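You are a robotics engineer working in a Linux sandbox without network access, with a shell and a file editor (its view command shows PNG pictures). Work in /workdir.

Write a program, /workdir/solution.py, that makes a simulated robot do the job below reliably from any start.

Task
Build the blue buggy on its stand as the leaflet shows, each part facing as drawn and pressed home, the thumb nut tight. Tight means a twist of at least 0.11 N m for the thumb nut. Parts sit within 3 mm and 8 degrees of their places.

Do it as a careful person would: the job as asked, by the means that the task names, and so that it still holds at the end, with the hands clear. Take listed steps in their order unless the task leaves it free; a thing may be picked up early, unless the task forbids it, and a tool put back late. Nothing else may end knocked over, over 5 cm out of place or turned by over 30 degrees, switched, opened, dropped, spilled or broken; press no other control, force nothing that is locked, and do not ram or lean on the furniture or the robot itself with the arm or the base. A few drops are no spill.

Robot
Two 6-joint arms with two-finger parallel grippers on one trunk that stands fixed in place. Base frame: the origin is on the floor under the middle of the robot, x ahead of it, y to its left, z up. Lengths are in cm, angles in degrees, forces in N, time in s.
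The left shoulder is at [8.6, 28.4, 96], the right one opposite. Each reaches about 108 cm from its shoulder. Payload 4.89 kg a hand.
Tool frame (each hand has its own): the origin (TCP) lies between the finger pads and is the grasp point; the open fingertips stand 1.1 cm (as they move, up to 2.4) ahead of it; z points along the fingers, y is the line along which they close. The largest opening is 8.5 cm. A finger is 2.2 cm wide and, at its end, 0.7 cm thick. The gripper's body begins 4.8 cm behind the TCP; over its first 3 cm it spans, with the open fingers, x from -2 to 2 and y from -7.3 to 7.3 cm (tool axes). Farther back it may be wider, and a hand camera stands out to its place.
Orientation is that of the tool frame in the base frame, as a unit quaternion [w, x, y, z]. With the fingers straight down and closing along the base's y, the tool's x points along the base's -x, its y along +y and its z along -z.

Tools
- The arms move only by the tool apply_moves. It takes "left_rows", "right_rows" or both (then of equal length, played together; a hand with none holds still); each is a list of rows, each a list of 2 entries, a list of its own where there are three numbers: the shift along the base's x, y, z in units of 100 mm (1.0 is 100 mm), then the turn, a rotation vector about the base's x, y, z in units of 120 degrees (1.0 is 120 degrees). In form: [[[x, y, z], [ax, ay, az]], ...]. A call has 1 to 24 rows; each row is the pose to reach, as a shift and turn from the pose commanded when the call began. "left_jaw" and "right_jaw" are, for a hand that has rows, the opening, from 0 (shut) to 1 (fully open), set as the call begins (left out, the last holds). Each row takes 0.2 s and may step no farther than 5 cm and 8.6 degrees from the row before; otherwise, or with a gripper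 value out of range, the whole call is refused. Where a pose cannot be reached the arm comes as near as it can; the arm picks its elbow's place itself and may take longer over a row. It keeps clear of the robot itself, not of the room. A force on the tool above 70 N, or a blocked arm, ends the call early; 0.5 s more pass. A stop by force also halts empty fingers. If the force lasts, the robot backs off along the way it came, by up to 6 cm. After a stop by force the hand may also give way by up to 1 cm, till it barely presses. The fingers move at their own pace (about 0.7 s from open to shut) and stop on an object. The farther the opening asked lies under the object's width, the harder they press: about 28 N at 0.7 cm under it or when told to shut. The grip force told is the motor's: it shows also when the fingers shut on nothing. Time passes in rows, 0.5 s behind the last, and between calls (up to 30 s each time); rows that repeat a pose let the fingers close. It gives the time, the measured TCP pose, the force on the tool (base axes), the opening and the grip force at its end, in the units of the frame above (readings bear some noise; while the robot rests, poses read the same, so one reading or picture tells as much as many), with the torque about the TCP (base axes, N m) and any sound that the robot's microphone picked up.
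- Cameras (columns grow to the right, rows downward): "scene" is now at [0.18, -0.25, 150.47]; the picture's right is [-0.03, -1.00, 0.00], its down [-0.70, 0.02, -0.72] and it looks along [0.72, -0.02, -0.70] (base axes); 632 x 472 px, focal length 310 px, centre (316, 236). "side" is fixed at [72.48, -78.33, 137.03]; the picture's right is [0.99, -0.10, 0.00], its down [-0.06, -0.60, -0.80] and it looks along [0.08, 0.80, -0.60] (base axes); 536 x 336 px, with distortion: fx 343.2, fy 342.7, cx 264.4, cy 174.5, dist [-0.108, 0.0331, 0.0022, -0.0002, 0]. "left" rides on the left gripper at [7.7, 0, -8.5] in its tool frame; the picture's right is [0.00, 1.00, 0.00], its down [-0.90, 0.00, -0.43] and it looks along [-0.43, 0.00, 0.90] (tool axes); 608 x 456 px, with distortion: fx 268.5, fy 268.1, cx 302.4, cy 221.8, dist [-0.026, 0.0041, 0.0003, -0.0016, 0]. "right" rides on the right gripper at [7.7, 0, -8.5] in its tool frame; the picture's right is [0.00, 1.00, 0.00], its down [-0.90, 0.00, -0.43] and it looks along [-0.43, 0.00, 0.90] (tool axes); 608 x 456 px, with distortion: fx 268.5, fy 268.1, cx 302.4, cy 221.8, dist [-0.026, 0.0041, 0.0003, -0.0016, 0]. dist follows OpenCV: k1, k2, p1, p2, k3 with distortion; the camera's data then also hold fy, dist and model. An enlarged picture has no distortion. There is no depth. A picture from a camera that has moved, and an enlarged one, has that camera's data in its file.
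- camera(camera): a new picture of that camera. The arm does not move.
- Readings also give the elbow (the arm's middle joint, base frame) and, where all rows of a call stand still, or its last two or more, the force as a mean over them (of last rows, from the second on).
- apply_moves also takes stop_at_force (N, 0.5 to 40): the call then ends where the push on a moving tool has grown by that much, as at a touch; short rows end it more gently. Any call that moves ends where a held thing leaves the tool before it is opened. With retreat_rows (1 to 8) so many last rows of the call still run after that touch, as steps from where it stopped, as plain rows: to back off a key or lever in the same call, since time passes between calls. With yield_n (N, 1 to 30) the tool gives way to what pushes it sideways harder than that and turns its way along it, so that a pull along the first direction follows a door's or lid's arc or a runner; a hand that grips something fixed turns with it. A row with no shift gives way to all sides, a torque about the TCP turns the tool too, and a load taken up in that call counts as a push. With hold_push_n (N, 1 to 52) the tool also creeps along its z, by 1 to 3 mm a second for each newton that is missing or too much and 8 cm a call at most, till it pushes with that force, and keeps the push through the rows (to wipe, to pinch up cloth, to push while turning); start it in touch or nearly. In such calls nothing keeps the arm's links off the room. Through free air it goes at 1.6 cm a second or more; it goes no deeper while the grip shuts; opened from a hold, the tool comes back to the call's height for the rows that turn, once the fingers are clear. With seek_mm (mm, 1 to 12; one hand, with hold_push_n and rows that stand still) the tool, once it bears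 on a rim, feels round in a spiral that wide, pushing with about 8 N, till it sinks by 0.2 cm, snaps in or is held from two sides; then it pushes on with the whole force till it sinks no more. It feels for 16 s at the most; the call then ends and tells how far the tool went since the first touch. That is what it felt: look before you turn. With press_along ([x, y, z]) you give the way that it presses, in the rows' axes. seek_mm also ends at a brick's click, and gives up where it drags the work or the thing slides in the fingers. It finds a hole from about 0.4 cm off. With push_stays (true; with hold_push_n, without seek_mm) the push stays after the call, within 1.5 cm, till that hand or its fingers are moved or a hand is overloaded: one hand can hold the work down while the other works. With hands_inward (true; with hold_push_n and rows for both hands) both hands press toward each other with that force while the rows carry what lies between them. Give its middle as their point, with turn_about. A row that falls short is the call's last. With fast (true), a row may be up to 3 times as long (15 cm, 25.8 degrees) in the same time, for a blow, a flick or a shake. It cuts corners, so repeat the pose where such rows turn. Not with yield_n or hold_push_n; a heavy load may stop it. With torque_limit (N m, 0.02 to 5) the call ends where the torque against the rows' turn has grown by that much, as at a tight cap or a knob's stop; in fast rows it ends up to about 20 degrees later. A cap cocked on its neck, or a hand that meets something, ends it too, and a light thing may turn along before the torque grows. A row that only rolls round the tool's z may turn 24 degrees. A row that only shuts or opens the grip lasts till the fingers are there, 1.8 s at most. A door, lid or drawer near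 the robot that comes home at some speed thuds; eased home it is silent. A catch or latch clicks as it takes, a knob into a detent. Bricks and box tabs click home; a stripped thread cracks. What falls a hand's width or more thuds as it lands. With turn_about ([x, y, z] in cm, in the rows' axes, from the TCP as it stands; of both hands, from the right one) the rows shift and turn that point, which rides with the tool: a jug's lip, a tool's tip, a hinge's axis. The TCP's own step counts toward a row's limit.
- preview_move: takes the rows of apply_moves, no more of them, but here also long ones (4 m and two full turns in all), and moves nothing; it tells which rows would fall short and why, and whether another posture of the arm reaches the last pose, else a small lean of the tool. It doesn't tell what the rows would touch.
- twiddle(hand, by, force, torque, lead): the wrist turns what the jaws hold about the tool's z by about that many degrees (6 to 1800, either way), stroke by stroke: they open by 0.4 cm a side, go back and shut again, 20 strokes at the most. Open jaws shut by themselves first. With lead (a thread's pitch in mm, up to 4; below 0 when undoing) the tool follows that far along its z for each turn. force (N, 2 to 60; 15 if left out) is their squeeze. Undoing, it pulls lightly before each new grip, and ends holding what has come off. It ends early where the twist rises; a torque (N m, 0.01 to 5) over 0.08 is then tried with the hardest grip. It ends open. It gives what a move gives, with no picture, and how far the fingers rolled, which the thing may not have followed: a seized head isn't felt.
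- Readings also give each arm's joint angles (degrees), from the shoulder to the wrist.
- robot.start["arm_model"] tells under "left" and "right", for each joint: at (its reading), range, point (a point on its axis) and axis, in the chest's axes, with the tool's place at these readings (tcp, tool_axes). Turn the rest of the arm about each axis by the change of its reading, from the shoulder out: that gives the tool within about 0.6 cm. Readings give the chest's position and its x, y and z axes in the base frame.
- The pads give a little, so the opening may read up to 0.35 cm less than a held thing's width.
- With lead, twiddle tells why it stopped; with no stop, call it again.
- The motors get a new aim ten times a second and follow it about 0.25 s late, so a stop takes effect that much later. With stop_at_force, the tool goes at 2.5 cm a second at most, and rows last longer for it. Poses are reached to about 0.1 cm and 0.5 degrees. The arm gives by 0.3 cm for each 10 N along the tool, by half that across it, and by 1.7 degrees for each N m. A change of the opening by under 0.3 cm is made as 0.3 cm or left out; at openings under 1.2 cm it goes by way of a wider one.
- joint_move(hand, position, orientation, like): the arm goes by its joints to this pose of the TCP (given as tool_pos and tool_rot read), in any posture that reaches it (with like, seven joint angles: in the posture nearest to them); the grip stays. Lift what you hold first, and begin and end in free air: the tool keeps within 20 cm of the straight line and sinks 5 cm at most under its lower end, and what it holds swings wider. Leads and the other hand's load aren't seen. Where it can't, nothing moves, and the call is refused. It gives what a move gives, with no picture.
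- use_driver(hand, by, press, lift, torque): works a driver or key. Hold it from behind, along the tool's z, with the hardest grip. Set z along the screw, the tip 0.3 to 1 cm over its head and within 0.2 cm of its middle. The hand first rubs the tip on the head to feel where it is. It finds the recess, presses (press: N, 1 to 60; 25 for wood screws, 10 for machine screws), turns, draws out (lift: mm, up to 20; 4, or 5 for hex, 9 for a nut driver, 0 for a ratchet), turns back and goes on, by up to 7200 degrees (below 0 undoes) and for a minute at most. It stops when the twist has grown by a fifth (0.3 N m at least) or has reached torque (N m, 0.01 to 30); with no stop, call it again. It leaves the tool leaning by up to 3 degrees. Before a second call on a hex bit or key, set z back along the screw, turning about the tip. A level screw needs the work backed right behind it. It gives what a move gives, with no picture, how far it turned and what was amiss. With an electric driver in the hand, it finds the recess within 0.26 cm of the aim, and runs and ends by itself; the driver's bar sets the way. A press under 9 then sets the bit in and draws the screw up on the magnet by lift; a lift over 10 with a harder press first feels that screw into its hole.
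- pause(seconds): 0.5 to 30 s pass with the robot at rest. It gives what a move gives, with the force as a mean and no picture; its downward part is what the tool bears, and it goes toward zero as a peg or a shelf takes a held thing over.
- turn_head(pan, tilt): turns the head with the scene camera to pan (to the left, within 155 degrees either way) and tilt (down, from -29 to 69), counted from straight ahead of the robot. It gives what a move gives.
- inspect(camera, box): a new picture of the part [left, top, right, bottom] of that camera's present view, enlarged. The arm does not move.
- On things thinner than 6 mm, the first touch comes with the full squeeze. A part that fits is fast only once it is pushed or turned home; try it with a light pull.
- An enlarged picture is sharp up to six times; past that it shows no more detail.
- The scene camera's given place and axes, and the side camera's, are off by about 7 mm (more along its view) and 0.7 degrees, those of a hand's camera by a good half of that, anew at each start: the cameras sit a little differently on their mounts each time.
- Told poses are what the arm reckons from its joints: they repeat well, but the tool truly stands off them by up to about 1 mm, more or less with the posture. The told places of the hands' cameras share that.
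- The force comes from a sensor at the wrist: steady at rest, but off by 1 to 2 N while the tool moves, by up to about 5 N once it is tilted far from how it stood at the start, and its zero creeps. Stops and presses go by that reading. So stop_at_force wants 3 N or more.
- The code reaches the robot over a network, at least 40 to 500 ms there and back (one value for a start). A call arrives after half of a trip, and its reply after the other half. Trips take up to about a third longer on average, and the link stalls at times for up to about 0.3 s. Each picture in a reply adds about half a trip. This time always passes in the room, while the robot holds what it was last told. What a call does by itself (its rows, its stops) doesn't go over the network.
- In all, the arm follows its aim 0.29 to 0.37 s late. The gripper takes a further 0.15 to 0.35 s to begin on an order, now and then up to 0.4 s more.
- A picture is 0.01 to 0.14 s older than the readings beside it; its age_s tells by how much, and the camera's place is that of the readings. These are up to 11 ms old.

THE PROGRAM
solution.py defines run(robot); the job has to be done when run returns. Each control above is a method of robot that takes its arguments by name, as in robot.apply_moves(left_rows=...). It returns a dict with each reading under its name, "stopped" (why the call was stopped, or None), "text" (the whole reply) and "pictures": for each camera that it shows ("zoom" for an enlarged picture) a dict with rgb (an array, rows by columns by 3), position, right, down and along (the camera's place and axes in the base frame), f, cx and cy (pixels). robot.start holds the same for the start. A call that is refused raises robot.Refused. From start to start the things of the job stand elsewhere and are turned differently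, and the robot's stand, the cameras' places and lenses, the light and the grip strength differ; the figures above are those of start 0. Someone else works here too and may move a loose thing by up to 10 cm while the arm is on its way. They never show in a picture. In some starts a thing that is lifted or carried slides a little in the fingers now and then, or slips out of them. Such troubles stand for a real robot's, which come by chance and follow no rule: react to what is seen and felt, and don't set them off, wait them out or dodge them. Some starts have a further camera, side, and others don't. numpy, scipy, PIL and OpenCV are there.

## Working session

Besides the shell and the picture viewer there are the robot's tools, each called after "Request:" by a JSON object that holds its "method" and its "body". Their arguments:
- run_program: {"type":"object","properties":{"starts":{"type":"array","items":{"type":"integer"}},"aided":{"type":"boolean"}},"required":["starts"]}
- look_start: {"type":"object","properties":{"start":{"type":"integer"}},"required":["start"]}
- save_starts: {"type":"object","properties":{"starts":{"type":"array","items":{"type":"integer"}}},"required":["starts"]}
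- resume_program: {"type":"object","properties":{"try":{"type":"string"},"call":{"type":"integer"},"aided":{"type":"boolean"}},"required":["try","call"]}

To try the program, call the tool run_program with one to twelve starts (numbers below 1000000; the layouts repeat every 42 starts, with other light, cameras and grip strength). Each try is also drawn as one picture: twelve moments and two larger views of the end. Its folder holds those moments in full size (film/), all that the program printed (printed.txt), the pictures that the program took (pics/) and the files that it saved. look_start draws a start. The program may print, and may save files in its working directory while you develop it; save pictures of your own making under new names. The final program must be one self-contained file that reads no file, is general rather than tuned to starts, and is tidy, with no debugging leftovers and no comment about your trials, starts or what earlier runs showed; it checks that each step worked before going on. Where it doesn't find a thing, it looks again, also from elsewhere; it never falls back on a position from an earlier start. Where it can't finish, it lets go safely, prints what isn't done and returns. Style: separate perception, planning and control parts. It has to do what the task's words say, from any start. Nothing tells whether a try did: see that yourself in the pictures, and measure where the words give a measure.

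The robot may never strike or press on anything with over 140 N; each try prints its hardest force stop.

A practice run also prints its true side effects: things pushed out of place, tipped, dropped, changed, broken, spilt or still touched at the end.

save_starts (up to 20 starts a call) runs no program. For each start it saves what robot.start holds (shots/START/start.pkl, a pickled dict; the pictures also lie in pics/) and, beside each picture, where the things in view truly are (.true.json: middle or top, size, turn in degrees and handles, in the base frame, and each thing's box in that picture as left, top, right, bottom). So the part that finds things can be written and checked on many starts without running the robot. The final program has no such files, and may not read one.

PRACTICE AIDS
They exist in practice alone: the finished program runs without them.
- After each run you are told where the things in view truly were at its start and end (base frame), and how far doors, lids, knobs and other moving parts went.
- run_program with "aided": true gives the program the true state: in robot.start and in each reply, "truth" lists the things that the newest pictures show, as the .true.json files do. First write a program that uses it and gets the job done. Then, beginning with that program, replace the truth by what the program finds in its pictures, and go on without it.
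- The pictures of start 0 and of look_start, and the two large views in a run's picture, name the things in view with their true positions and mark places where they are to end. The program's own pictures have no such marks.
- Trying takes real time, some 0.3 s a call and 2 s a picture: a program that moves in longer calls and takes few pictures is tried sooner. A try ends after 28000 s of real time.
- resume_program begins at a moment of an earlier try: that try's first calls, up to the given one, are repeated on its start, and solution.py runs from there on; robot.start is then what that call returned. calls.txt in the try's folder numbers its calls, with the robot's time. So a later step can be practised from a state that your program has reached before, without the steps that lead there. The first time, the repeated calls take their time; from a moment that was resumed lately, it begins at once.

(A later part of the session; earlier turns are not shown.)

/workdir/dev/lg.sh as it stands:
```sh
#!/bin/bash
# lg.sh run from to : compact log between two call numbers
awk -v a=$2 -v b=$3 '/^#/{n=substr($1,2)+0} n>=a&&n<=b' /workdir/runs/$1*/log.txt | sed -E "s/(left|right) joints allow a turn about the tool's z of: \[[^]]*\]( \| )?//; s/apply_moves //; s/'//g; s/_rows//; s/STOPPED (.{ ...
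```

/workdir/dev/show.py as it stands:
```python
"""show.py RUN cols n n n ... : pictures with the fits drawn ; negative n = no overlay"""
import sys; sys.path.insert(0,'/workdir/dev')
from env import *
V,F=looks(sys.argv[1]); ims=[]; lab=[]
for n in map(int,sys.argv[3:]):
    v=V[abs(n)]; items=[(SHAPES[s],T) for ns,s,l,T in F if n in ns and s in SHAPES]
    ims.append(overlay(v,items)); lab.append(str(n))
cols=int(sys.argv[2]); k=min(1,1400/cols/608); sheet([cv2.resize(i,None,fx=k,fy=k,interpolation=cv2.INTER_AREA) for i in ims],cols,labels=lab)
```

View /workdir/v.png

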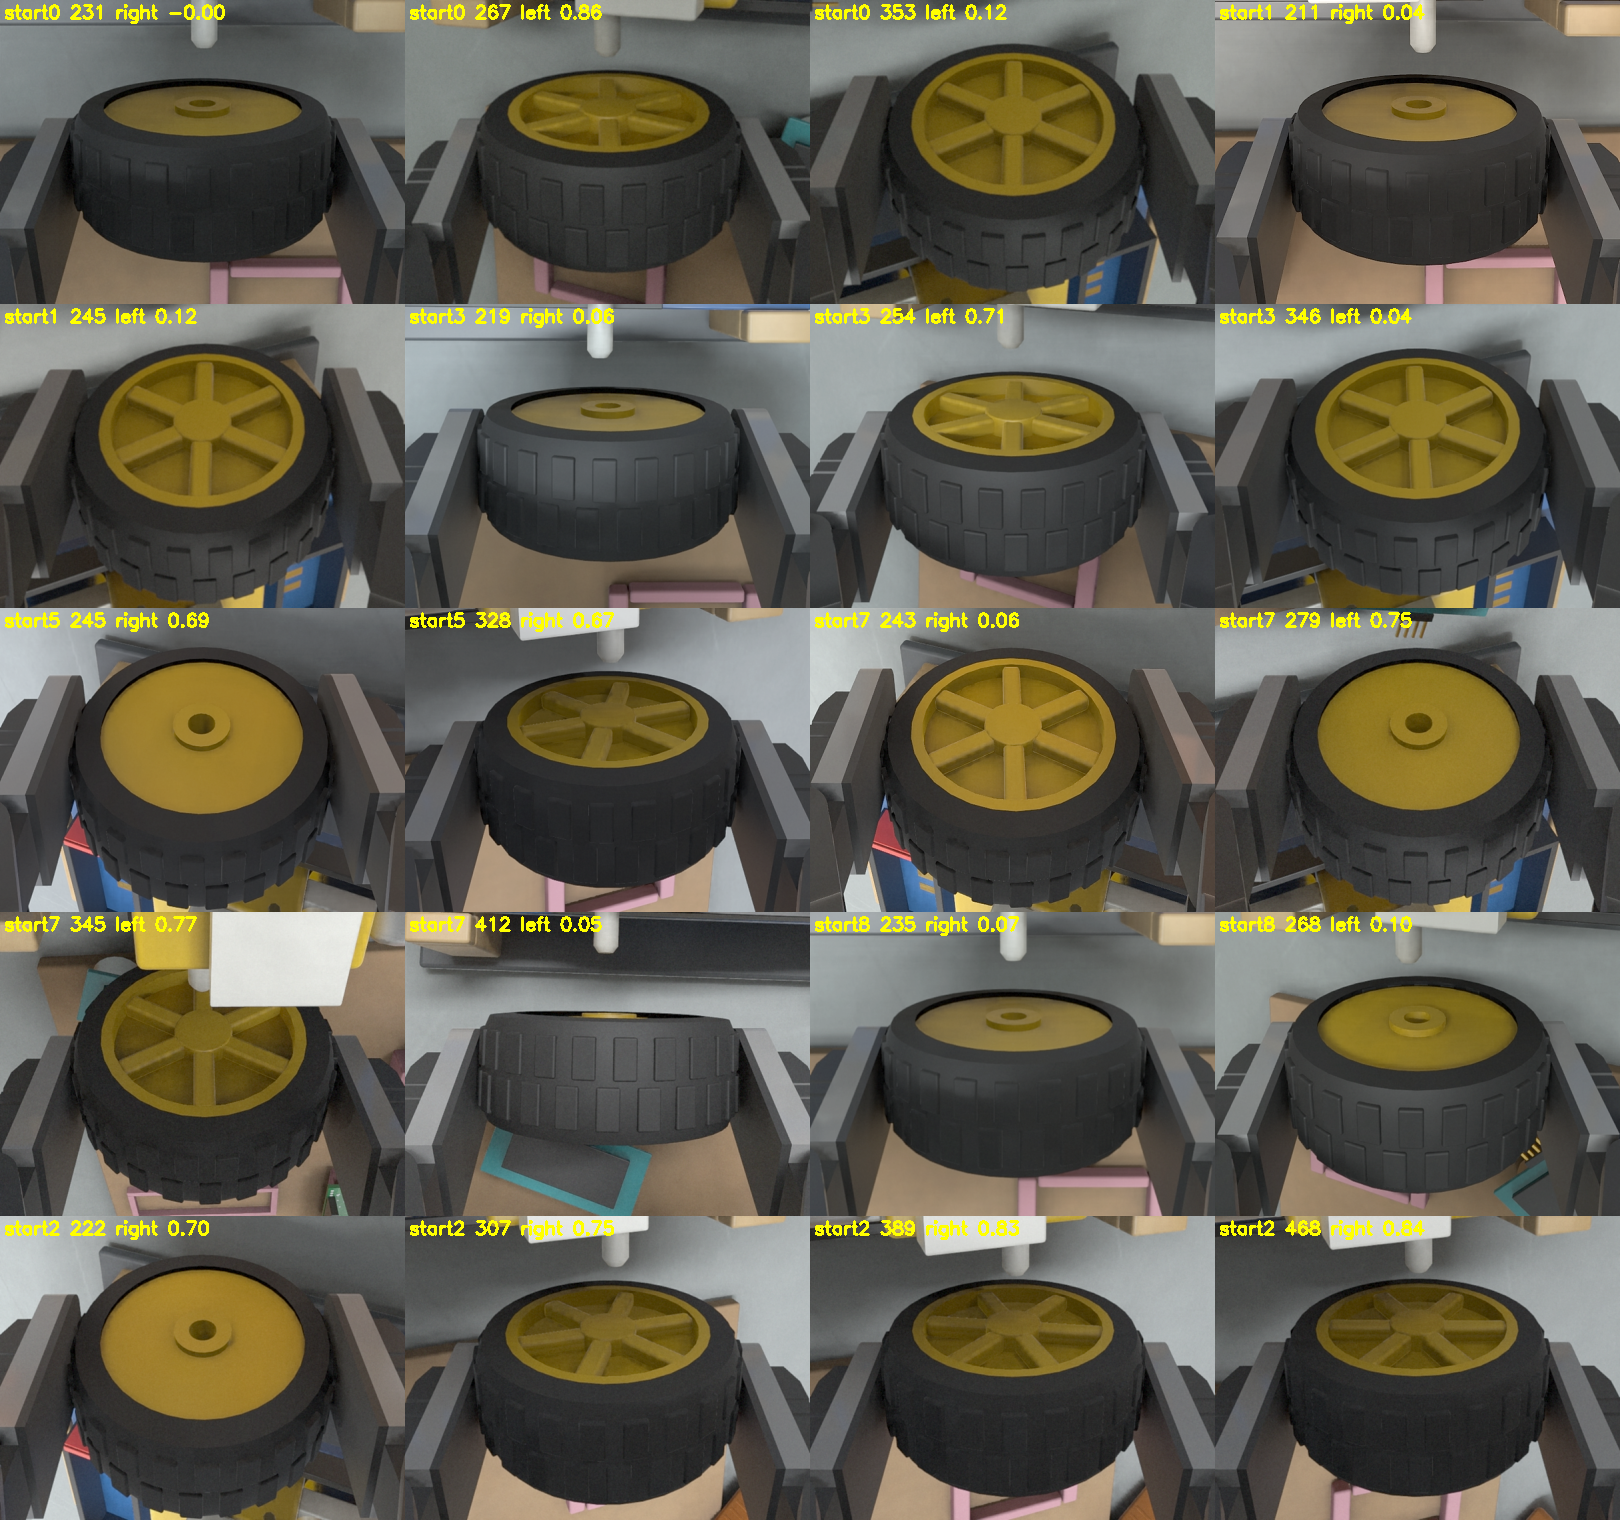

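```bash
cd /workdir; sed -i 's#/workdir/runs/$1\*/log.txt#/workdir/runs/$1/log.txt#' dev/lg.sh dev/ev.sh; cat dev/ev.sh; dev/lg.sh 018_start5 333 348 420; echo; dev/lg.sh 018_start11 868 876 420; dev/lg.sh 018_start11 904 909 420
```

```text
#!/bin/bash
# ev.sh run from to [width]: only events
/workdir/dev/lg.sh $1 $2 $3 ${4:-190} | grep -E "FIT|PRINT|PICK|PLACE|STOP|heard|jaw: 0.0|==|seek|twiddle" | grep -v "None inspect"
#333 865.3 {right: 1} -> [88.53, -7.61, 81.09] F[-1.3, -1.3, -0.8] gap 5.57  
#334 867.8 {right: 11, stop_at_force: 4} -> [88.54, -6.99, 81.11] F[-2.1, -1.9, -1.1] gap 5.57 STOPPED stopped in row 9 (right hand): force
PRINT right wheel left 0.67
#335 869.6 {right: 8, stop_at_force: 8} -> [88.53, -6.95, 81.13] F[-1.2, -3.1, -1.2] gap 5.57 STOPPED stopped in row 6 (right hand): force
PRINT right wheel left after push 0.63
#336 887.1 {right: 2, hold_push_n: 8, press_along: [-0.03, 1.0, -0.0], seek_mm: 2} -> [88.52, -6.55, 81.19] F[-0.2, -9.2, -1.0] gap 5.57  the right tool went since the first touch: [-0.05, 0.34, 0.08]
PRINT right wheel left after seek 0.23
#337 890.9 {stop_at_force: 12, right: 24, left_rows: 24} -> [88.53, -6.56, 81.31] F[-1.8, -3.6, -1.0] gap 5.57 -> [88.56, 8.07, 82.08] F[0.9, -1.1, 4.5] gap 0.0 STOPPED stopped in row 15 (right hand): force
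PRINT right wheel force 12 False left 0.24
#338 895.1 {stop_at_force: 16, right: 24, left_rows: 24} -> [88.55, -6.4, 81.4] F[-0.8, -4.4, -0.9] gap 5.57 -> [88.57, 7.7, 82.27] F[-0.3, 0.1, 3.7] gap 0.0 STOPPED stopped in row 18 (right hand): force
PRINT right wheel force 16 False left 0.08
#339 899.2 {stop_at_force: 20, right: 24, left_rows: 24} -> [88.55, -6.41, 81.36] F[-0.9, -4.9, -1.5] gap 5.57 -> [88.58, 7.64, 82.35] F[-0.5, 2.0, 1.6] gap 0.0 STOPPED stopped in row 17 (left hand): force
PRINT right wheel force 20 False left 0.09
#340 903.2 {stop_at_force: 25, right: 24, left_rows: 24} -> [88.52, -6.42, 81.33] F[-0.8, -5.2, -2.1] gap 5.57 -> [88.6, 7.6, 82.39] F[-0.5, 2.0, 1.4] gap 0.0 STOPPED stopped in row 17 (right hand): force
PRINT right wheel force 25 False left 0.10
#341 907.5 {stop_at_force: 32, right: 24, left_rows: 24} -> [88.51, -6.37, 81.32] F[-1.8, -5.4, -1.4] gap 5.57 -> [88.64, 7.54, 82.44] F[0.0, 2.2, 1.2] gap 0.0 STOPPED stopped in row 18 (left hand): force
PRINT right wheel force 32 False left 0.05
#342 None inspect {camera: right, box: [189, 198, 416, 369]}  
   FIT find_in_hand wheel [342] e0.57 p0.76 n257 [89.02 -5.97 80.12] up [-0.34 -0.03 -0.94] [ 0.02 -0.04 -0.    0.17 -0.01 -0.32]
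   MISFIT right wheel [0.14 0.27 2.26] [ 0.11 -0.14  0.25 -1.71  0.02 -1.47]
#343 909.9 {right: 1, right_jaw: 0.75} -> [88.52, -6.23, 81.36] F[-2.1, -0.9, -0.2] gap 6.43  
#344 911.8 {right: 5} -> [87.41, -6.12, 84.71] F[-1.8, -0.9, -0.2] gap 6.43  
#345 913.2 {left: 3} -> [88.68, 9.55, 82.57] F[0.4, -1.2, 0.9] gap 0.0  
PRINT right wheel: the left arm fell short (None)
== locate right wheel
#346 917.4 {left: 16, left_jaw: 1.0} -> [52.04, 46.97, 106.04] F[0.5, -0.8, 0.0] gap 8.51  
PRINT right wheel: the left arm fell short (None)
== locate right wheel
#347 918.6 {right: 1} -> [87.39, -6.1, 85.61] F[-2.0, -0.6, -0.8] gap 6.43  
#348 921.7 {right: 11, right_jaw: 1.0} -> [84.87, -4.72, 91.89] F[-1.1, -0.1, -0.4] gap 8.51  

#868 2253.3 {stop_at_force: 20, left: 24, right_rows: 24} -> [89.31, -4.73, 81.96] F[-1.7, -3.7, -0.9] gap 0.0 -> [89.06, 12.28, 81.03] F[-1.0, 3.7, -0.4] gap 5.55 STOPPED stopped in row 15 (left hand): force
PRINT left wheel force 20 False left 0.52
#869 2257.1 {stop_at_force: 25, left: 24, right_rows: 24} -> [89.32, -4.66, 82.07] F[-0.8, -3.4, -0.7] gap 0.0 -> [89.06, 12.33, 80.99] F[-0.1, 4.1, 0.0] gap 5.55 STOPPED stopped in row 15 (left hand): force
PRINT left wheel force 25 False left 0.57
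#870 2261.4 {stop_at_force: 32, left: 24, right_rows: 24} -> [89.43, -4.63, 82.21] F[-1.3, -4.0, -1.2] gap 0.0 -> [89.14, 12.01, 80.92] F[-0.8, 4.5, -0.1] gap 5.55 STOPPED stopped in row 18 (right hand): force
PRINT left wheel force 32 False left 0.25
#871 None inspect {camera: left, box: [197, 180, 415, 344]}  
   FIT find_in_hand wheel [871] e0.60 p0.79 n305 [89.47 11.39 79.9 ] up [ 0.33  0.11 -0.94] [-0.08  0.1   0.13 -6.58  0.03 -2.37]
   MISFIT left wheel [0.41 0.32 6.53] [ 0.31  0.41  0.08 -6.14  0.12 -2.23]
#872 2263.9 {left: 1, left_jaw: 0.75} -> [89.06, 11.96, 81.02] F[-0.7, 0.9, 1.2] gap 6.35  
#873 2265.8 {left: 5} -> [87.84, 11.88, 84.39] F[-1.0, 0.3, 0.3] gap 6.35  
#874 2268.2 {right: 3} -> [89.5, -6.56, 82.33] F[-0.2, 0.4, 0.6] gap 0.0  
PRINT left wheel: the right arm fell short (None)
== locate left wheel
#875 2272.6 {right: 15, right_jaw: 1.0} -> [54.42, -44.28, 104.55] F[-0.2, 0.1, 0.7] gap 8.47  
PRINT left wheel: the right arm fell short (None)
== locate left wheel
#876 2274.0 {right: 1, right_jaw: 1.0} -> [52.05, -46.88, 106.07] F[-0.1, -0.5, 1.2] gap 8.47  
PRINT left wheel: the right arm fell short (None)
PRINT GAVE UP the left wheel couldnt be put on
===== install controller from call 876 real 3984
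   PICK controller left cost 4.9 hold 0.8 w 4.21 open 5.7 tilt 7 at [0.   0.23 1.64]
#904 2335.4 {left: 12, left_jaw: 1.0} -> [77.84, 2.7, 91.79] F[0.9, 1.8, 0.3] gap 8.47  
#905 2336.9 {left: 3} -> [77.72, 1.58, 91.67] F[0.7, 2.0, 0.6] gap 8.47  
#906 None inspect {camera: left, box: [216, 151, 393, 284]}  
   FIT track_chassis chassis [903, 906] e0.74 p0.66 n932 [84.4   4.57 80.63] up [0. 0. 1.] [ 0.21 -0.25  0.03  0.26 -0.22 -0.41]
   FIT _check controller [903, 906] e0.66 p0.68 n787 [80.69  4.7  80.11] up [-0.    0.01  1.  ] [-0.04  0.04  0.08  0.81  0.35 -0.24]
   FIT _check controller [903, 906] e0.66 p0.68 n787 [80.69  4.7  80.11] up [-0.    0.01  1.  ] [-0.01  0.    0.01  0.11  0.32 -0.17]
   MISFIT controller [0.01 0.01 0.37] [-0.01  0.    0.01  0.11  0.31 -0.17]
===== install driver shield from call 906 real 4064
   PICK driver shield right cost 2.7 hold 1.2 w 2.19 open 3.7 tilt 1 at [0.   0.6  2.72]
#907 2342.3 {left: 14, left_jaw: 1.0} -> [51.99, 46.98, 106.01] F[0.2, 1.2, 0.0] gap 8.47  
#908 2345.7 {right: 12, right_jaw: 0.43} -> [73.73, -26.77, 81.3] F[0.0, -0.3, 1.1] gap 3.72  
PRINT driver shield: the right arm fell short (None)
== locate driver shield
#909 2347.8 {right: 2, right_jaw: 1.0} -> [72.89, -30.32, 86.96] F[-0.5, 0.0, 0.3] gap 8.51  
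PRINT driver shield: the right arm fell short (None)
== locate driver shield
```

```bash
cd /workdir; grep -E "^#(86[6-9]|870) " runs/018_start11/log.txt | cut -c1-900; echo; dev/ev.sh 018_start1 478 620 200
```

```text
#866 2246.0 apply_moves {'stop_at_force': 12, 'left_rows': 24, 'right_rows': 24} -> [89.25, -4.76, 81.76] F[-0.8, -2.6, 0.4] gap 0.0 -> [88.97, 12.27, 81.13] F[-0.6, 2.9, -0.7] gap 5.55 STOPPED stopped in row 14 (left hand): the force on the tool changed by as much as was asked; the commanded pose now lies on the row's line, as far along as the tool got 
#867 2249.6 apply_moves {'stop_at_force': 16, 'left_rows': 24, 'right_rows': 24} -> [89.29, -4.74, 81.82] F[-0.7, -3.2, 0.1] gap 0.0 -> [88.99, 12.29, 81.07] F[-1.2, 3.6, -0.7] gap 5.55 STOPPED stopped in row 14 (left hand): the force on the tool changed by as much as was asked; the commanded pose now lies on the row's line, as far along as the tool got 
#868 2253.3 apply_moves {'stop_at_force': 20, 'left_rows': 24, 'right_rows': 24} -> [89.31, -4.73, 81.96] F[-1.7, -3.7, -0.9] gap 0.0 -> [89.06, 12.28, 81.03] F[-1.0, 3.7, -0.4] gap 5.55 STOPPED stopped in row 15 (left hand): the force on the tool changed by as much as was asked; the commanded pose now lies on the row's line, as far along as the tool got 
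#869 2257.1 apply_moves {'stop_at_force': 25, 'left_rows': 24, 'right_rows': 24} -> [89.32, -4.66, 82.07] F[-0.8, -3.4, -0.7] gap 0.0 -> [89.06, 12.33, 80.99] F[-0.1, 4.1, 0.0] gap 5.55 STOPPED stopped in row 15 (left hand): the force on the tool changed by as much as was asked; the commanded pose now lies on the row's line, as far along as the tool got 
#870 2261.4 apply_moves {'stop_at_force': 32, 'left_rows': 24, 'right_rows': 24} -> [89.43, -4.63, 82.21] F[-1.3, -4.0, -1.2] gap 0.0 -> [89.14, 12.01, 80.92] F[-0.8, 4.5, -0.1] gap 5.55 STOPPED stopped in row 18 (right hand): the force on the tool changed by as much as was asked; the commanded pose now lies on the row's line, as far along as the tool got 

#478 1097.3 {left: 1, left_jaw: 0.0} -> [73.78, -14.62, 77.02] F[-0.5, -3.5, 1.2] gap 4.48  
   FIT find_in_hand sensor [480] e0.78 p0.74 n370 [ 76.1  -14.    78.85] up [ 1. -0.  0.] [-0.   -0.03 -0.01  0.05 -0.05  0.01]
   PLACE slot=True [69.84 -0.01 80.94] up [ 0. -0.  1.] tilt 30
   FIT find_in_hand sensor [485] e0.72 p0.72 n370 [69.37 -0.02 82.18] up [0.01 0.   1.  ] [-0.01  0.   -0.01 -0.01  0.09 -0.01]
   FIT find_in_hand sensor [486] e0.65 p0.66 n372 [69.35 -0.01 82.17] up [0. 0. 1.] [-0.01 -0.   -0.01  0.03  0.19 -0.01]
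   FIT _line_up chassis [486] e0.69 p0.68 n186 [78.36 -0.09 80.56] up [ 0. -0.  1.] [ 0.01 -0.06 -0.08 -0.02 -0.06  0.03]
#488 1113.0 {left: 8, stop_at_force: 4} -> [71.01, -0.08, 83.45] F[-1.0, -0.2, 1.1] gap 4.48 STOPPED stopped in row 6 (left hand): force
PRINT distance sensor left 0.59
#489 1115.2 {left: 7, stop_at_force: 8} -> [71.0, -0.1, 83.25] F[-0.7, 0.1, 2.6] gap 4.48 STOPPED stopped in row 7 (left hand): force
PRINT distance sensor left after push 0.39
#490 1119.5 {stop_at_force: 12, left: 24} -> [71.05, -0.09, 82.88] F[0.1, -0.4, 3.9] gap 4.48 STOPPED stopped in row 19 (left hand): force
PRINT distance sensor force 12 True left 0.02
   FIT track_chassis chassis [494, 497] e0.73 p0.70 n437 [78.43 -0.08 80.67] up [0. 0. 1.] [ 0.09 -0.05  0.03  0.07 -0.16  0.16]
   FIT _check sensor [494, 497] e0.73 p0.49 n754 [69.46 -0.11 80.51] up [ 0.01 -0.    1.  ] [ 0.04  0.01  0.07 -0.31 -0.38 -0.31]
   FIT _check sensor [494, 497] e0.73 p0.49 n754 [69.46 -0.11 80.51] up [ 0.01 -0.    1.  ] [-0.01 -0.01 -0.   -0.29 -0.19 -0.21]
   MISFIT distance sensor [-0.    0.02  0.41] [-0.01 -0.01 -0.   -0.29 -0.19 -0.21]
===== install right lamp from call 497 real 1881
   PICK right lamp right cost 18.2 hold 4.1 w 1.73 open 2.7 tilt 26 at [0.04 1.63 2.38]
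   FIT pick lamp [500] e0.77 p0.41 n182 [ 65.55 -13.26  74.72] up [-0.    0.98  0.19] [-0.03 -0.01  0.01  0.01  0.02 -0.15]
#503 1142.2 {right: 1, right_jaw: 0.0} -> [64.74, -10.75, 76.96] F[0.5, 0.3, 2.1] gap 1.64  
   FIT find_in_hand lamp [505] e0.76 p0.15 n69 [ 65.48 -13.25  78.23] up [-0.01  0.98  0.19] [ 0.03  0.01 -0.01  0.03 -0.02 -0.06]
   PLACE slot=True [69.74 -3.81 81.04] up [ 0. -0.  1.] tilt 52
   FIT find_in_hand lamp [510] e0.77 p0.31 n68 [69.86 -3.79 82.32] up [ 0.01 -0.    1.  ] [-0.   -0.   -0.   -0.01 -0.03 -0.05]
   FIT find_in_hand lamp [511] e0.79 p0.30 n67 [69.85 -3.79 82.33] up [ 0.01 -0.    1.  ] [-0.   -0.   -0.   -0.01 -0.02 -0.04]
   FIT _line_up chassis [511] e0.78 p0.09 n37 [78.41  0.04 80.63] up [0. 0. 1.] [ 0.07  0.07 -0.02  0.   -0.01 -0.01]
#513 1158.2 {right: 10, stop_at_force: 4} -> [69.9, -2.11, 84.2] F[0.7, -0.2, 0.8] gap 1.64 STOPPED stopped in row 6 (right hand): force
PRINT right lamp left 0.79
#514 1159.8 {right: 9, stop_at_force: 8} -> [69.89, -2.09, 84.16] F[0.8, -0.3, 0.2] gap 0.0 STOPPED stopped in row 5 (right hand): force
PRINT right lamp left after push 0.75
#515 1165.3 {right: 2, hold_push_n: 8, press_along: [0.0, -0.0, -1.0], seek_mm: 2} -> [70.06, -2.96, 82.14] F[0.4, -0.5, 2.4] gap 0.0 STOPPED stopped in row 2 (right hand): it sank and bears again, or
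PRINT right lamp left after seek -1.27
#516 1169.6 {stop_at_force: 12, right: 24} -> [70.1, -2.98, 82.02] F[-0.2, -1.8, 3.8] gap 0.0 STOPPED stopped in row 18 (right hand): force
PRINT right lamp force 12 False left -1.39
#517 1173.6 {stop_at_force: 16, right: 24} -> [70.1, -2.98, 82.02] F[-0.4, -2.0, 4.6] gap 0.0 STOPPED stopped in row 17 (right hand): force
PRINT right lamp force 16 False left -1.39
#518 1177.7 {stop_at_force: 20, right: 24} -> [70.1, -2.98, 82.01] F[-0.4, -2.1, 5.0] gap 0.0 STOPPED stopped in row 18 (right hand): force
PRINT right lamp force 20 False left -1.40
#519 1181.8 {stop_at_force: 25, right: 24} -> [70.12, -2.97, 82.0] F[-0.6, -2.1, 5.5] gap 0.0 STOPPED stopped in row 17 (right hand): force
PRINT right lamp force 25 False left -1.41
#520 1185.9 {stop_at_force: 32, right: 24} -> [70.13, -2.96, 81.96] F[-1.0, -2.4, 5.3] gap 0.0 STOPPED stopped in row 17 (right hand): force
PRINT right lamp force 32 False left -1.45
   FIT find_in_hand lamp [521] e0.00 p0.23 n95 [70.17 -5.81 79.76] up [ 0.   -0.65  0.76] [  0.    -0.83   0.64 -40.07  -0.19   0.04]
   MISFIT right lamp [-1.44  0.89  0.76] [ 0.32 -0.82 -1.44 -0.73 -0.05  0.23]
#522 1188.6 {right: 1, right_jaw: 0.09} -> [70.14, -2.97, 82.04] F[0.3, -0.4, 0.6] gap 0.8  
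   FIT track_chassis chassis [525, 529] e0.67 p0.52 n211 [78.42  0.1  80.64] up [-0.  0.  1.] [ 0.08  0.13 -0.01  0.02  0.04 -0.25]
   FIT _check lamp [525, 529] e0.20 p0.03 n332 [70.12 -4.56 78.9 ] up [ 0.01 -0.    1.  ] [-0.05  0.01 -0.06  0.55 -0.78  1.06]
   FIT _check lamp [525, 529] e0.27 p0.04 n368 [69.93 -3.7  80.08] up [-0.04 -0.04  1.  ] [ 0.11 -0.02 -0.34 -2.5   2.36 -4.13]
PRINT right lamp: it doesnt show in its place
== locate right lamp
   FIT find_near lamp [531, 535] e0.43 p0.14 n286 [69.45 -2.74 80.62] up [0.37 0.06 0.93] [ -0.72   2.09   1.6  -13.05 -20.41 -85.67]
   FIT find_near lamp [541, 544] e0.79 p0.69 n671 [ 73.5  -15.46  75.35] up [ 0.01 -0.98  0.2 ] [-0.18  0.16  0.23  0.14 -0.79 -0.21]
   PICK right lamp right cost 13.8 hold 1.0 w 1.73 open 3.2 tilt 26 at [ 0.04 -2.06  0.83]
   FIT pick lamp [547] e0.82 p0.65 n202 [ 73.44 -15.43  75.31] up [ 0.01 -0.98  0.2 ] [-0.06  0.03 -0.04 -0.02  0.    0.02]
#550 1236.4 {right: 1, right_jaw: 0.0} -> [73.19, -14.43, 77.61] F[1.0, -0.4, 0.3] gap 1.72  
   FIT find_in_hand lamp [552] e0.87 p0.22 n124 [ 73.38 -15.4   78.86] up [ 0.   -0.98  0.19] [ 0.02 -0.    0.04 -0.04  0.   -0.  ]
   PLACE slot=True [69.74 -3.81 81.04] up [ 0. -0.  1.] tilt 53
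   FIT find_in_hand lamp [556] e0.87 p0.48 n125 [69.7  -3.83 82.38] up [0. 0. 1.] [ 0.   -0.    0.01 -0.01 -0.01  0.01]
   FIT find_in_hand lamp [557] e0.87 p0.44 n127 [69.7  -3.83 82.4 ] up [0. 0. 1.] [ 0.   -0.    0.01  0.02 -0.02  0.06]
   FIT _line_up chassis [557] e0.69 p0.68 n69 [78.33  0.03 80.64] up [ 0. -0.  1.] [-0.01  0.06 -0.   -0.   -0.   -0.05]
#559 1249.2 {right: 10, stop_at_force: 4} -> [69.76, -5.78, 82.6] F[-0.4, 1.0, 2.9] gap 1.72 STOPPED stopped in row 7 (right hand): force
PRINT right lamp left 0.75
#560 1251.1 {right: 8, stop_at_force: 8} -> [69.77, -5.83, 82.47] F[-0.3, 0.8, 3.1] gap 1.72 STOPPED stopped in row 6 (right hand): force
PRINT right lamp left after push 0.62
#561 1254.4 {stop_at_force: 12, right: 24} -> [69.8, -5.82, 82.19] F[-0.3, 0.8, 4.6] gap 1.72 STOPPED stopped in row 14 (right hand): force
PRINT right lamp force 12 False left 0.34
#562 1259.0 {stop_at_force: 16, right: 24} -> [69.85, -5.86, 81.77] F[-0.1, 2.7, 6.8] gap 1.72 STOPPED stopped in row 20 (right hand): force
PRINT right lamp force 16 True left -0.08
   FIT track_chassis chassis [567, 570] e0.68 p0.63 n266 [78.47  0.06 80.67] up [0. 0. 1.] [ 0.13  0.08  0.02  0.01 -0.2   0.1 ]
   FIT _check lamp [567, 570] e0.73 p0.57 n440 [69.87 -3.76 80.42] up [ 0.01 -0.    1.  ] [-0.01  0.07  0.06 -0.68 -0.29  1.38]
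   FIT _check lamp [567, 570] e0.73 p0.57 n440 [69.87 -3.76 80.42] up [ 0.01 -0.    1.  ] [-0.04 -0.02  0.   -0.24 -0.48  1.37]
   MISFIT right lamp [0.   0.04 1.45] [-0.04 -0.02  0.   -0.19 -0.51  1.35]
===== install left lamp from call 570 real 2153
   PICK left lamp left cost 29.5 hold 1.7 w 1.73 open 3.2 tilt 11 at [ 0.04 -2.3   0.32]
   FIT pick lamp [573] e0.81 p0.53 n306 [91.33 12.   74.9 ] up [-0.   -1.   -0.07] [-0.03  0.01 -0.    0.49  0.06  0.18]
#576 1286.6 {left: 1, left_jaw: 0.0} -> [92.32, 12.34, 77.13] F[-0.5, -1.4, 1.1] gap 1.72  
   FIT find_in_hand lamp [578] e0.73 p0.18 n257 [91.35 12.01 78.45] up [-0.   -1.   -0.07] [ 0.01  0.04  0.02 -0.15  0.12 -0.09]
   PLACE slot=False [72.33 33.51 74.9 ] up [ 0. -1.  0.] tilt 15
   FIT find_in_hand lamp [582] e0.77 p0.10 n257 [72.74 33.95 76.91] up [-0.   -1.   -0.01] [ 0.    0.    0.02  0.12 -0.06 -0.07]
== locate left lamp
   FIT find_near lamp [588, 591] e0.75 p0.50 n554 [72.93 34.15 74.74] up [-0.   -0.98  0.19] [ 0.17  0.23 -0.05 -7.9   7.91  0.1 ]
   PICK left lamp left cost 13.8 hold 2.6 w 1.73 open 3.2 tilt 56 at [ 0.04 -1.25  2.23]
   FIT pick lamp [594] e0.81 p0.36 n218 [72.9  34.14 74.73] up [-0.   -0.98  0.19] [-0.02 -0.01 -0.   -0.11  0.15  0.13]
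#597 1321.7 {left: 1, left_jaw: 0.0} -> [71.15, 32.26, 76.48] F[-0.4, -3.3, 2.9] gap 1.72  
   FIT find_in_hand lamp [599] e0.71 p0.24 n207 [73.03 34.13 78.27] up [-0.   -0.98  0.19] [ 0.08  0.02  0.01 -0.19 -0.12 -0.7 ]
   PLACE slot=True [69.75  3.79 81.04] up [ 0. -0.  1.] tilt 22
   FIT find_in_hand lamp [605] e0.75 p0.00 n218 [69.8   3.89 82.18] up [-0.01  0.    1.  ] [-0.    0.09 -0.08  0.17  0.27  0.12]
   FIT find_in_hand lamp [606] e0.73 p0.00 n219 [69.8   3.99 82.13] up [-0.01  0.    1.  ] [ 0.    0.09 -0.07  0.07  0.07  0.07]
   FIT _line_up chassis [606] e0.67 p0.56 n40 [78.41 -0.04 80.64] up [ 0. -0.  1.] [ 0.07 -0.01 -0.01 -0.   -0.   -0.01]
#608 1339.9 {left: 10, stop_at_force: 4} -> [69.81, 2.37, 84.12] F[-0.7, -1.8, 1.6] gap 1.72 STOPPED stopped in row 6 (left hand): force
PRINT left lamp left 0.63
#609 1341.5 {left: 7, stop_at_force: 8} -> [69.8, 2.37, 84.12] F[-1.0, -1.0, 2.6] gap 1.72 STOPPED stopped in row 5 (left hand): force
PRINT left lamp left after push 0.63
#610 1358.8 {left: 2, hold_push_n: 8, press_along: [0.0, -0.0, -1.0], seek_mm: 2} -> [69.78, 2.6, 83.58] F[0.2, -3.6, 8.8] gap 1.72  the left tool went since the first touch: [-0.01, 0.25, -0.49]
PRINT left lamp left after seek 0.09
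#611 1364.4 {stop_at_force: 12, left: 24} -> [69.77, 2.61, 83.28] F[-0.7, -2.3, 5.6] gap 1.72 STOPPED stopped in row 24 (left hand): force
PRINT left lamp force 12 True left -0.21
   FIT track_chassis chassis [615, 618] e0.65 p0.71 n223 [78.37 -0.02 80.66] up [0. 0. 1.] [ 0.03  0.01  0.02  0.01 -0.12 -0.27]
   FIT _check lamp [615, 618] e0.67 p0.36 n413 [69.81  3.85 80.44] up [-0.    0.01  1.  ] [ 0.02 -0.21  0.21 -0.24 -0.04  0.38]
   FIT _check lamp [615, 618] e0.67 p0.36 n413 [69.81  3.85 80.44] up [0.   0.01 1.  ] [-0.02  0.    0.02  0.65  0.1   0.27]
   MISFIT left lamp [0.02 0.03 0.71] [-0.02  0.    0.02  0.65  0.11  0.27]
PRINT The buggy is built.
```

```bash
cd /workdir; dev/ev.sh 018_start2 905 1002 200; echo; dev/ev.sh 018_start7 645 735 200; python3 dev/show.py 018_start1 2 -511 -525 -529 -618
```

```text
   FIT find_in_hand lamp [905] e0.86 p0.51 n108 [76.85  2.39 82.39] up [ 0. -0.  1.] [ 0.    0.01  0.01  0.01 -0.02  0.01]
   FIT _line_up chassis [905] e0.73 p0.70 n31 [84.22  8.14 80.63] up [ 0. -0.  1.] [ 0.06 -0.03  0.   -0.   -0.    0.03]
#907 2547.2 {right: 10, stop_at_force: 4} -> [77.37, 0.65, 83.31] F[-0.2, -0.5, 3.0] gap 1.73 STOPPED stopped in row 8 (right hand): force
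PRINT right lamp left 0.58
#908 2549.5 {right: 7, stop_at_force: 8} -> [77.38, 0.59, 83.18] F[0.5, -0.9, 2.3] gap 1.73 STOPPED stopped in row 7 (right hand): force
PRINT right lamp left after push 0.45
#909 2553.8 {stop_at_force: 12, right: 24} -> [77.36, 0.55, 82.87] F[-0.5, -1.0, -0.1] gap 1.73 STOPPED stopped in row 16 (right hand): force
PRINT right lamp force 12 True left 0.14
   FIT track_chassis chassis [913, 916] e0.74 p0.70 n331 [84.24  8.18 80.59] up [0. 0. 1.] [ 0.07  0.01 -0.04  0.08 -0.06  0.64]
   FIT _check lamp [913, 916] e0.76 p0.50 n498 [76.95  2.26 80.38] up [ 0.01 -0.01  1.  ] [-0.01  0.09 -0.18 -0.82 -0.63  0.01]
   FIT _check lamp [913, 916] e0.76 p0.50 n498 [76.95  2.26 80.38] up [ 0.01 -0.01  1.  ] [-0.02 -0.01  0.02 -0.54 -0.59 -0.29]
   MISFIT right lamp [0.03 0.02 0.86] [-0.02 -0.    0.02 -0.68 -0.43 -0.29]
===== install left lamp from call 916 real 4513
   PICK left lamp right cost 23.3 hold 3.3 w 1.73 open 3.2 tilt 19 at [ 0.04 -1.75  2.05]
   FIT pick lamp [919] e0.20 p0.01 n149 [77.94 17.36 75.37] up [ 0.   -0.98  0.19] [0.09 0.02 0.03 0.08 0.29 0.14]
PRINT left lamp: it isnt where it was
== locate left lamp
   FIT find_near lamp [924, 926] e0.79 p0.50 n645 [77.87 18.67 75.33] up [ 0.   -0.98  0.19] [ 0.08  1.33 -0.02  0.17  0.37  5.31]
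   PICK left lamp right cost 23.6 hold 3.3 w 1.73 open 2.3 tilt 19 at [ 0.04 -1.75  2.05]
   FIT pick lamp [932] e0.78 p0.15 n198 [77.89 18.69 75.36] up [ 0.   -0.98  0.19] [ 0.02  0.02  0.03 -0.08  0.12  0.22]
#935 2612.0 {right: 1, right_jaw: 0.0} -> [78.17, 16.45, 77.62] F[-0.2, -1.0, 1.5] gap 1.73  
   FIT find_in_hand lamp [937] e0.79 p0.07 n112 [77.99 18.73 78.83] up [ 0.   -0.98  0.19] [ 0.02 -0.02 -0.03  0.02  0.    0.03]
   PLACE slot=True [74.9   9.7  81.03] up [-0.  0.  1.] tilt 60
   FIT find_in_hand lamp [943] e0.73 p0.25 n112 [74.93  9.66 82.34] up [ 0. -0.  1.] [ 0.01 -0.01 -0.01 -0.06  0.04 -0.  ]
   FIT find_in_hand lamp [944] e0.41 p0.06 n143 [74.92  9.64 80.94] up [ 0. -0.  1.] [-0.01 -0.02 -1.41 -0.   -0.02 -0.07]
PRINT left lamp: it doesnt show in the fingers
#945 2630.3 {right: 1, right_jaw: 0.0} -> [75.35, 7.94, 85.0] F[0.2, -1.5, 2.7] gap 0.0 STOPPED stopped in row 1 (right hand): the held thing left the tool; the commanded pose is now the measured one 
== locate left lamp
   FIT find_near lamp [949, 952] e0.40 p0.10 n400 [75.08  7.63 80.62] up [-0.01  0.88  0.48] [ 0.34 -2.55  0.51 59.14 16.99  1.29]
   FIT find_near lamp [959, 962] e0.74 p0.44 n532 [73.27 10.43 75.3 ] up [-0.   -0.81 -0.59] [  -0.32   -0.1    -0.41 -113.37    4.36  -78.71]
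   MISFIT left lamp [ -5.11   1.82 134.79] [  -1.86    1.32   -6.1  -111.42  -67.6    34.45]
   PICK left lamp left cost 33.8 hold 3.2 w 1.73 open 3.2 tilt 21 at [ 0.04 -2.61 -0.08]
   FIT pick lamp [967] e0.82 p0.25 n208 [73.24 10.42 75.27] up [-0.   -0.81 -0.59] [-0.02 -0.01 -0.03  0.03 -0.01  0.23]
#970 2684.3 {left: 1, left_jaw: 0.0} -> [71.31, 10.88, 76.97] F[-0.6, 0.3, 0.9] gap 1.77  
   FIT find_in_hand lamp [972] e0.70 p0.26 n183 [73.31 10.47 78.74] up [-0.   -0.81 -0.59] [ 0.   -0.01  0.03 -0.32  0.06  0.4 ]
   PLACE slot=False [80.13 40.32 74.89] up [ 0. -1.  0.] tilt 15
   FIT find_in_hand lamp [976] e0.72 p0.02 n185 [80.72 40.07 76.89] up [-0. -1.  0.] [0.   0.   0.   0.03 0.04 0.71]
== locate left lamp
   FIT find_near lamp [982, 985] e0.80 p0.56 n596 [80.9  39.97 74.71] up [ 0.01 -0.98  0.19] [ 0.22 -0.09 -0.04  6.03  9.39 -0.33]
   PICK left lamp left cost 16.3 hold 2.3 w 1.73 open 2.3 tilt 49 at [ 0.04 -1.27  2.2 ]
   FIT pick lamp [988] e0.80 p0.23 n144 [80.9  39.96 74.73] up [ 0.01 -0.98  0.19] [ 0.   -0.01  0.02 -0.08  0.07  0.12]
#991 2727.5 {left: 1, left_jaw: 0.0} -> [78.72, 41.23, 76.51] F[-1.0, 0.2, 1.7] gap 1.73  
   FIT find_in_hand lamp [993] e0.83 p0.04 n99 [80.91 39.93 78.25] up [ 0.01 -0.98  0.2 ] [ 0.01 -0.    0.02  0.07 -0.04 -0.02]
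   PLACE slot=True [74.9   9.7  81.03] up [-0.  0.  1.] tilt 30
   FIT find_in_hand lamp [997] e0.83 p0.04 n101 [74.88  9.73 82.29] up [0. 0. 1.] [-0.04  0.02 -0.01  0.01 -0.06  0.07]
   FIT find_in_hand lamp [998] e0.83 p0.04 n101 [74.88  9.73 82.28] up [0. 0. 1.] [-0.    0.   -0.    0.   -0.02  0.08]
   FIT _line_up chassis [998] e0.21 p0.38 n63 [84.18  8.26 80.63] up [0. 0. 1.] [ 0.01  0.09  0.    0.   -0.   -0.04]
PRINT left lamp: the chassis isnt where it was
#999 2741.7 {left: 1, left_jaw: 0.0} -> [75.24, 8.51, 85.14] F[-1.7, 0.9, -0.4] gap 1.73  
#1001 2745.8 {left: 13} -> [76.93, 24.73, 87.09] F[-0.8, -1.0, 0.0] gap 0.0 STOPPED stopped in row 7 (left hand): the held thing left the tool; the commanded pose is now the measured one heard: thud
PRINT left lamp: the left arm fell short (stopped in row 7 (left hand): the held thing left the tool; the commanded pose is now the measured one)
#1002 2747.1 {left: 1, left_jaw: 0.0} -> [76.94, 24.72, 87.08] F[-1.1, -0.2, 0.4] gap 0.0  

   FIT find_in_hand lamp [648] e0.83 p0.42 n219 [ 73.14 -19.04  77.42] up [ 0. -1.  0.] [ 0.   -0.01 -0.    0.04  0.    0.05]
== locate right lamp
   FIT find_near lamp [654, 657] e0.80 p0.54 n609 [ 73.02 -18.92  75.19] up [ 0.   -0.98  0.2 ] [-0.12  0.11 -0.09 -8.08 -7.78 -0.11]
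   PICK right lamp right cost 6.5 hold 1.3 w 1.73 open 3.2 tilt 49 at [ 0.04 -1.69  1.73]
   FIT pick lamp [660] e0.84 p0.48 n138 [ 72.98 -18.95  75.21] up [-0.   -0.98  0.2 ] [-0.04 -0.03  0.02  0.13 -0.15 -0.1 ]
#663 1691.3 {right: 1, right_jaw: 0.0} -> [74.35, -20.31, 77.38] F[-0.6, 3.8, 1.2] gap 1.71  
   FIT find_in_hand lamp [665] e0.85 p0.22 n114 [ 73.01 -19.    78.7 ] up [-0.   -0.98  0.19] [-0.01 -0.    0.    0.19 -0.19  0.03]
   PLACE slot=True [70.1  -4.05 80.95] up [0. 0. 1.] tilt 30
   FIT find_in_hand lamp [671] e0.89 p0.44 n113 [70.16 -4.01 82.24] up [0. 0. 1.] [ 0.    0.    0.   -0.    0.02  0.21]
   FIT find_in_hand lamp [672] e0.89 p0.34 n113 [70.16 -4.01 82.24] up [0. 0. 1.] [ 0.    0.    0.   -0.    0.02  0.18]
   FIT _line_up chassis [672] e0.73 p0.58 n25 [78.82 -0.64 80.55] up [-0. -0.  1.] [-0.04  0.02  0.    0.    0.   -0.02]
#674 1711.7 {right: 10, stop_at_force: 4} -> [69.95, -5.7, 83.32] F[1.6, 2.6, 1.3] gap 1.71 STOPPED stopped in row 9 (right hand): force
PRINT right lamp left 0.64
#675 1713.8 {right: 7, stop_at_force: 8} -> [69.95, -5.73, 83.13] F[1.3, 2.2, 1.1] gap 1.71 STOPPED stopped in row 7 (right hand): force
PRINT right lamp left after push 0.45
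#676 1717.6 {stop_at_force: 12, right: 24} -> [69.97, -5.72, 82.86] F[0.6, 1.7, -2.2] gap 1.71 STOPPED stopped in row 15 (right hand): force
PRINT right lamp force 12 True left 0.18
   FIT track_chassis chassis [680, 684] e0.72 p0.72 n212 [78.82 -0.6  80.48] up [0. 0. 1.] [-0.05  0.07 -0.07  0.11 -0.07  0.04]
   FIT _check lamp [680, 684] e0.79 p0.54 n418 [70.09 -4.04 80.39] up [0.   0.03 1.  ] [ 0.01 -0.03 -0.12  1.32 -0.26  0.71]
   FIT _check lamp [680, 684] e0.79 p0.54 n418 [70.09 -4.04 80.39] up [0.   0.03 1.  ] [ 0.01 -0.06  0.15  1.39 -0.    0.49]
   MISFIT right lamp [0.15 0.04 1.47] [ 0.01 -0.06  0.15  1.38  0.06  0.48]
===== install left lamp from call 684 real 3079
   PICK left lamp None
#687 1746.2 {left: 13, left_jaw: 0.0} -> [74.0, 12.61, 81.42] F[0.7, 0.3, -0.1] gap 0.0  
#689 1752.3 {left: 14, stop_at_force: 4} -> [71.77, 10.74, 77.88] F[0.7, 0.6, -0.5] gap 0.0 STOPPED stopped in row 13 (left hand): force
PRINT left lamp: the fingers cant get at it
== locate left lamp
   FIT find_near lamp [693, 696] e0.80 p0.47 n604 [70.14 10.48 75.36] up [ 0.   -0.98  0.2 ] [  0.63   0.68   0.04   0.25   0.38 -11.49]
   PICK left lamp None
#697 1772.1 {left: 12, left_jaw: 0.0} -> [71.62, 8.16, 85.69] F[0.5, -0.1, -0.3] gap 0.0  
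#701 1783.5 {left: 14, stop_at_force: 4} -> [71.03, 9.42, 77.92] F[0.6, 0.3, 0.7] gap 0.0 STOPPED stopped in row 14 (left hand): force
PRINT left lamp: the fingers cant get at it
== locate left lamp
   FIT find_near lamp [705, 708] e0.79 p0.54 n581 [69.81 10.41 75.31] up [ 0.01 -0.98  0.2 ] [ 1.41  0.59 -0.06  0.07 -0.   -2.34]
   PICK left lamp left cost 21.0 hold 3.9 w 1.73 open 2.3 tilt 33 at [ 0.04 -1.51  2.36]
   FIT pick lamp [711] e0.77 p0.30 n179 [69.79 10.4  75.26] up [ 0.   -0.98  0.2 ] [-0.02 -0.02 -0.04 -0.11 -0.06  0.12]
#714 1805.9 {left: 1, left_jaw: 0.0} -> [67.5, 9.08, 77.36] F[-0.3, 2.1, 2.4] gap 1.6  
   FIT find_in_hand lamp [716] e0.75 p0.13 n93 [69.79 10.41 78.79] up [ 0.01 -0.98  0.2 ] [ 0.01  0.01  0.03 -0.02 -0.   -0.02]
   PLACE slot=True [70.46  3.54 80.95] up [0. 0. 1.] tilt 45
   FIT find_in_hand lamp [721] e0.61 p0.12 n92 [70.5   3.58 82.18] up [0. 0. 1.] [-0.01 -0.01 -0.01  0.    0.02 -0.05]
   FIT find_in_hand lamp [722] e0.65 p0.13 n92 [70.5   3.58 82.19] up [0. 0. 1.] [ 0.   -0.   -0.01  0.    0.03 -0.04]
   FIT _line_up chassis [722] e0.63 p0.66 n31 [78.71 -0.63 80.51] up [ 0. -0.  1.] [-0.16  0.03 -0.04 -0.01 -0.01  0.04]
#724 1822.4 {left: 10, stop_at_force: 4} -> [70.28, 2.07, 84.21] F[1.3, 1.6, 0.3] gap 1.6 STOPPED stopped in row 5 (left hand): force
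PRINT left lamp left 0.91
#725 1824.2 {left: 10, stop_at_force: 8} -> [70.27, 2.05, 84.21] F[1.9, 1.9, 1.8] gap 1.6 STOPPED stopped in row 6 (left hand): force
PRINT left lamp left after push 0.91
#726 1841.7 {left: 2, hold_push_n: 8, press_along: [0.0, 0.0, -1.0], seek_mm: 2} -> [70.37, 2.13, 83.67] F[-4.0, 1.8, 9.4] gap 1.6  the left tool went since the first touch: [0.1, 0.07, -0.54]
PRINT left lamp left after seek 0.37
#727 1846.5 {stop_at_force: 12, left: 24} -> [70.33, 2.08, 83.31] F[2.8, 1.9, 3.1] gap 1.6 STOPPED stopped in row 20 (left hand): force
PRINT left lamp force 12 True left 0.01
   FIT track_chassis chassis [731, 734] e0.73 p0.73 n226 [78.67 -0.55 80.58] up [-0.  0.  1.] [-0.2   0.11  0.03  0.03  0.09 -0.51]
   FIT _check lamp [731, 734] e0.78 p0.59 n421 [70.32  3.76 80.38] up [0.   0.01 1.  ] [-0.05  0.19  0.07  0.1  -0.28 -1.97]
   FIT _check lamp [731, 734] e0.78 p0.59 n421 [70.32  3.76 80.38] up [0.   0.01 1.  ] [-0.02  0.03  0.    0.32 -0.2  -0.82]
   MISFIT left lamp [0.   0.03 0.87] [-0.02  0.03  0.    0.36 -0.18 -0.77]
PRINT The buggy is built.
```

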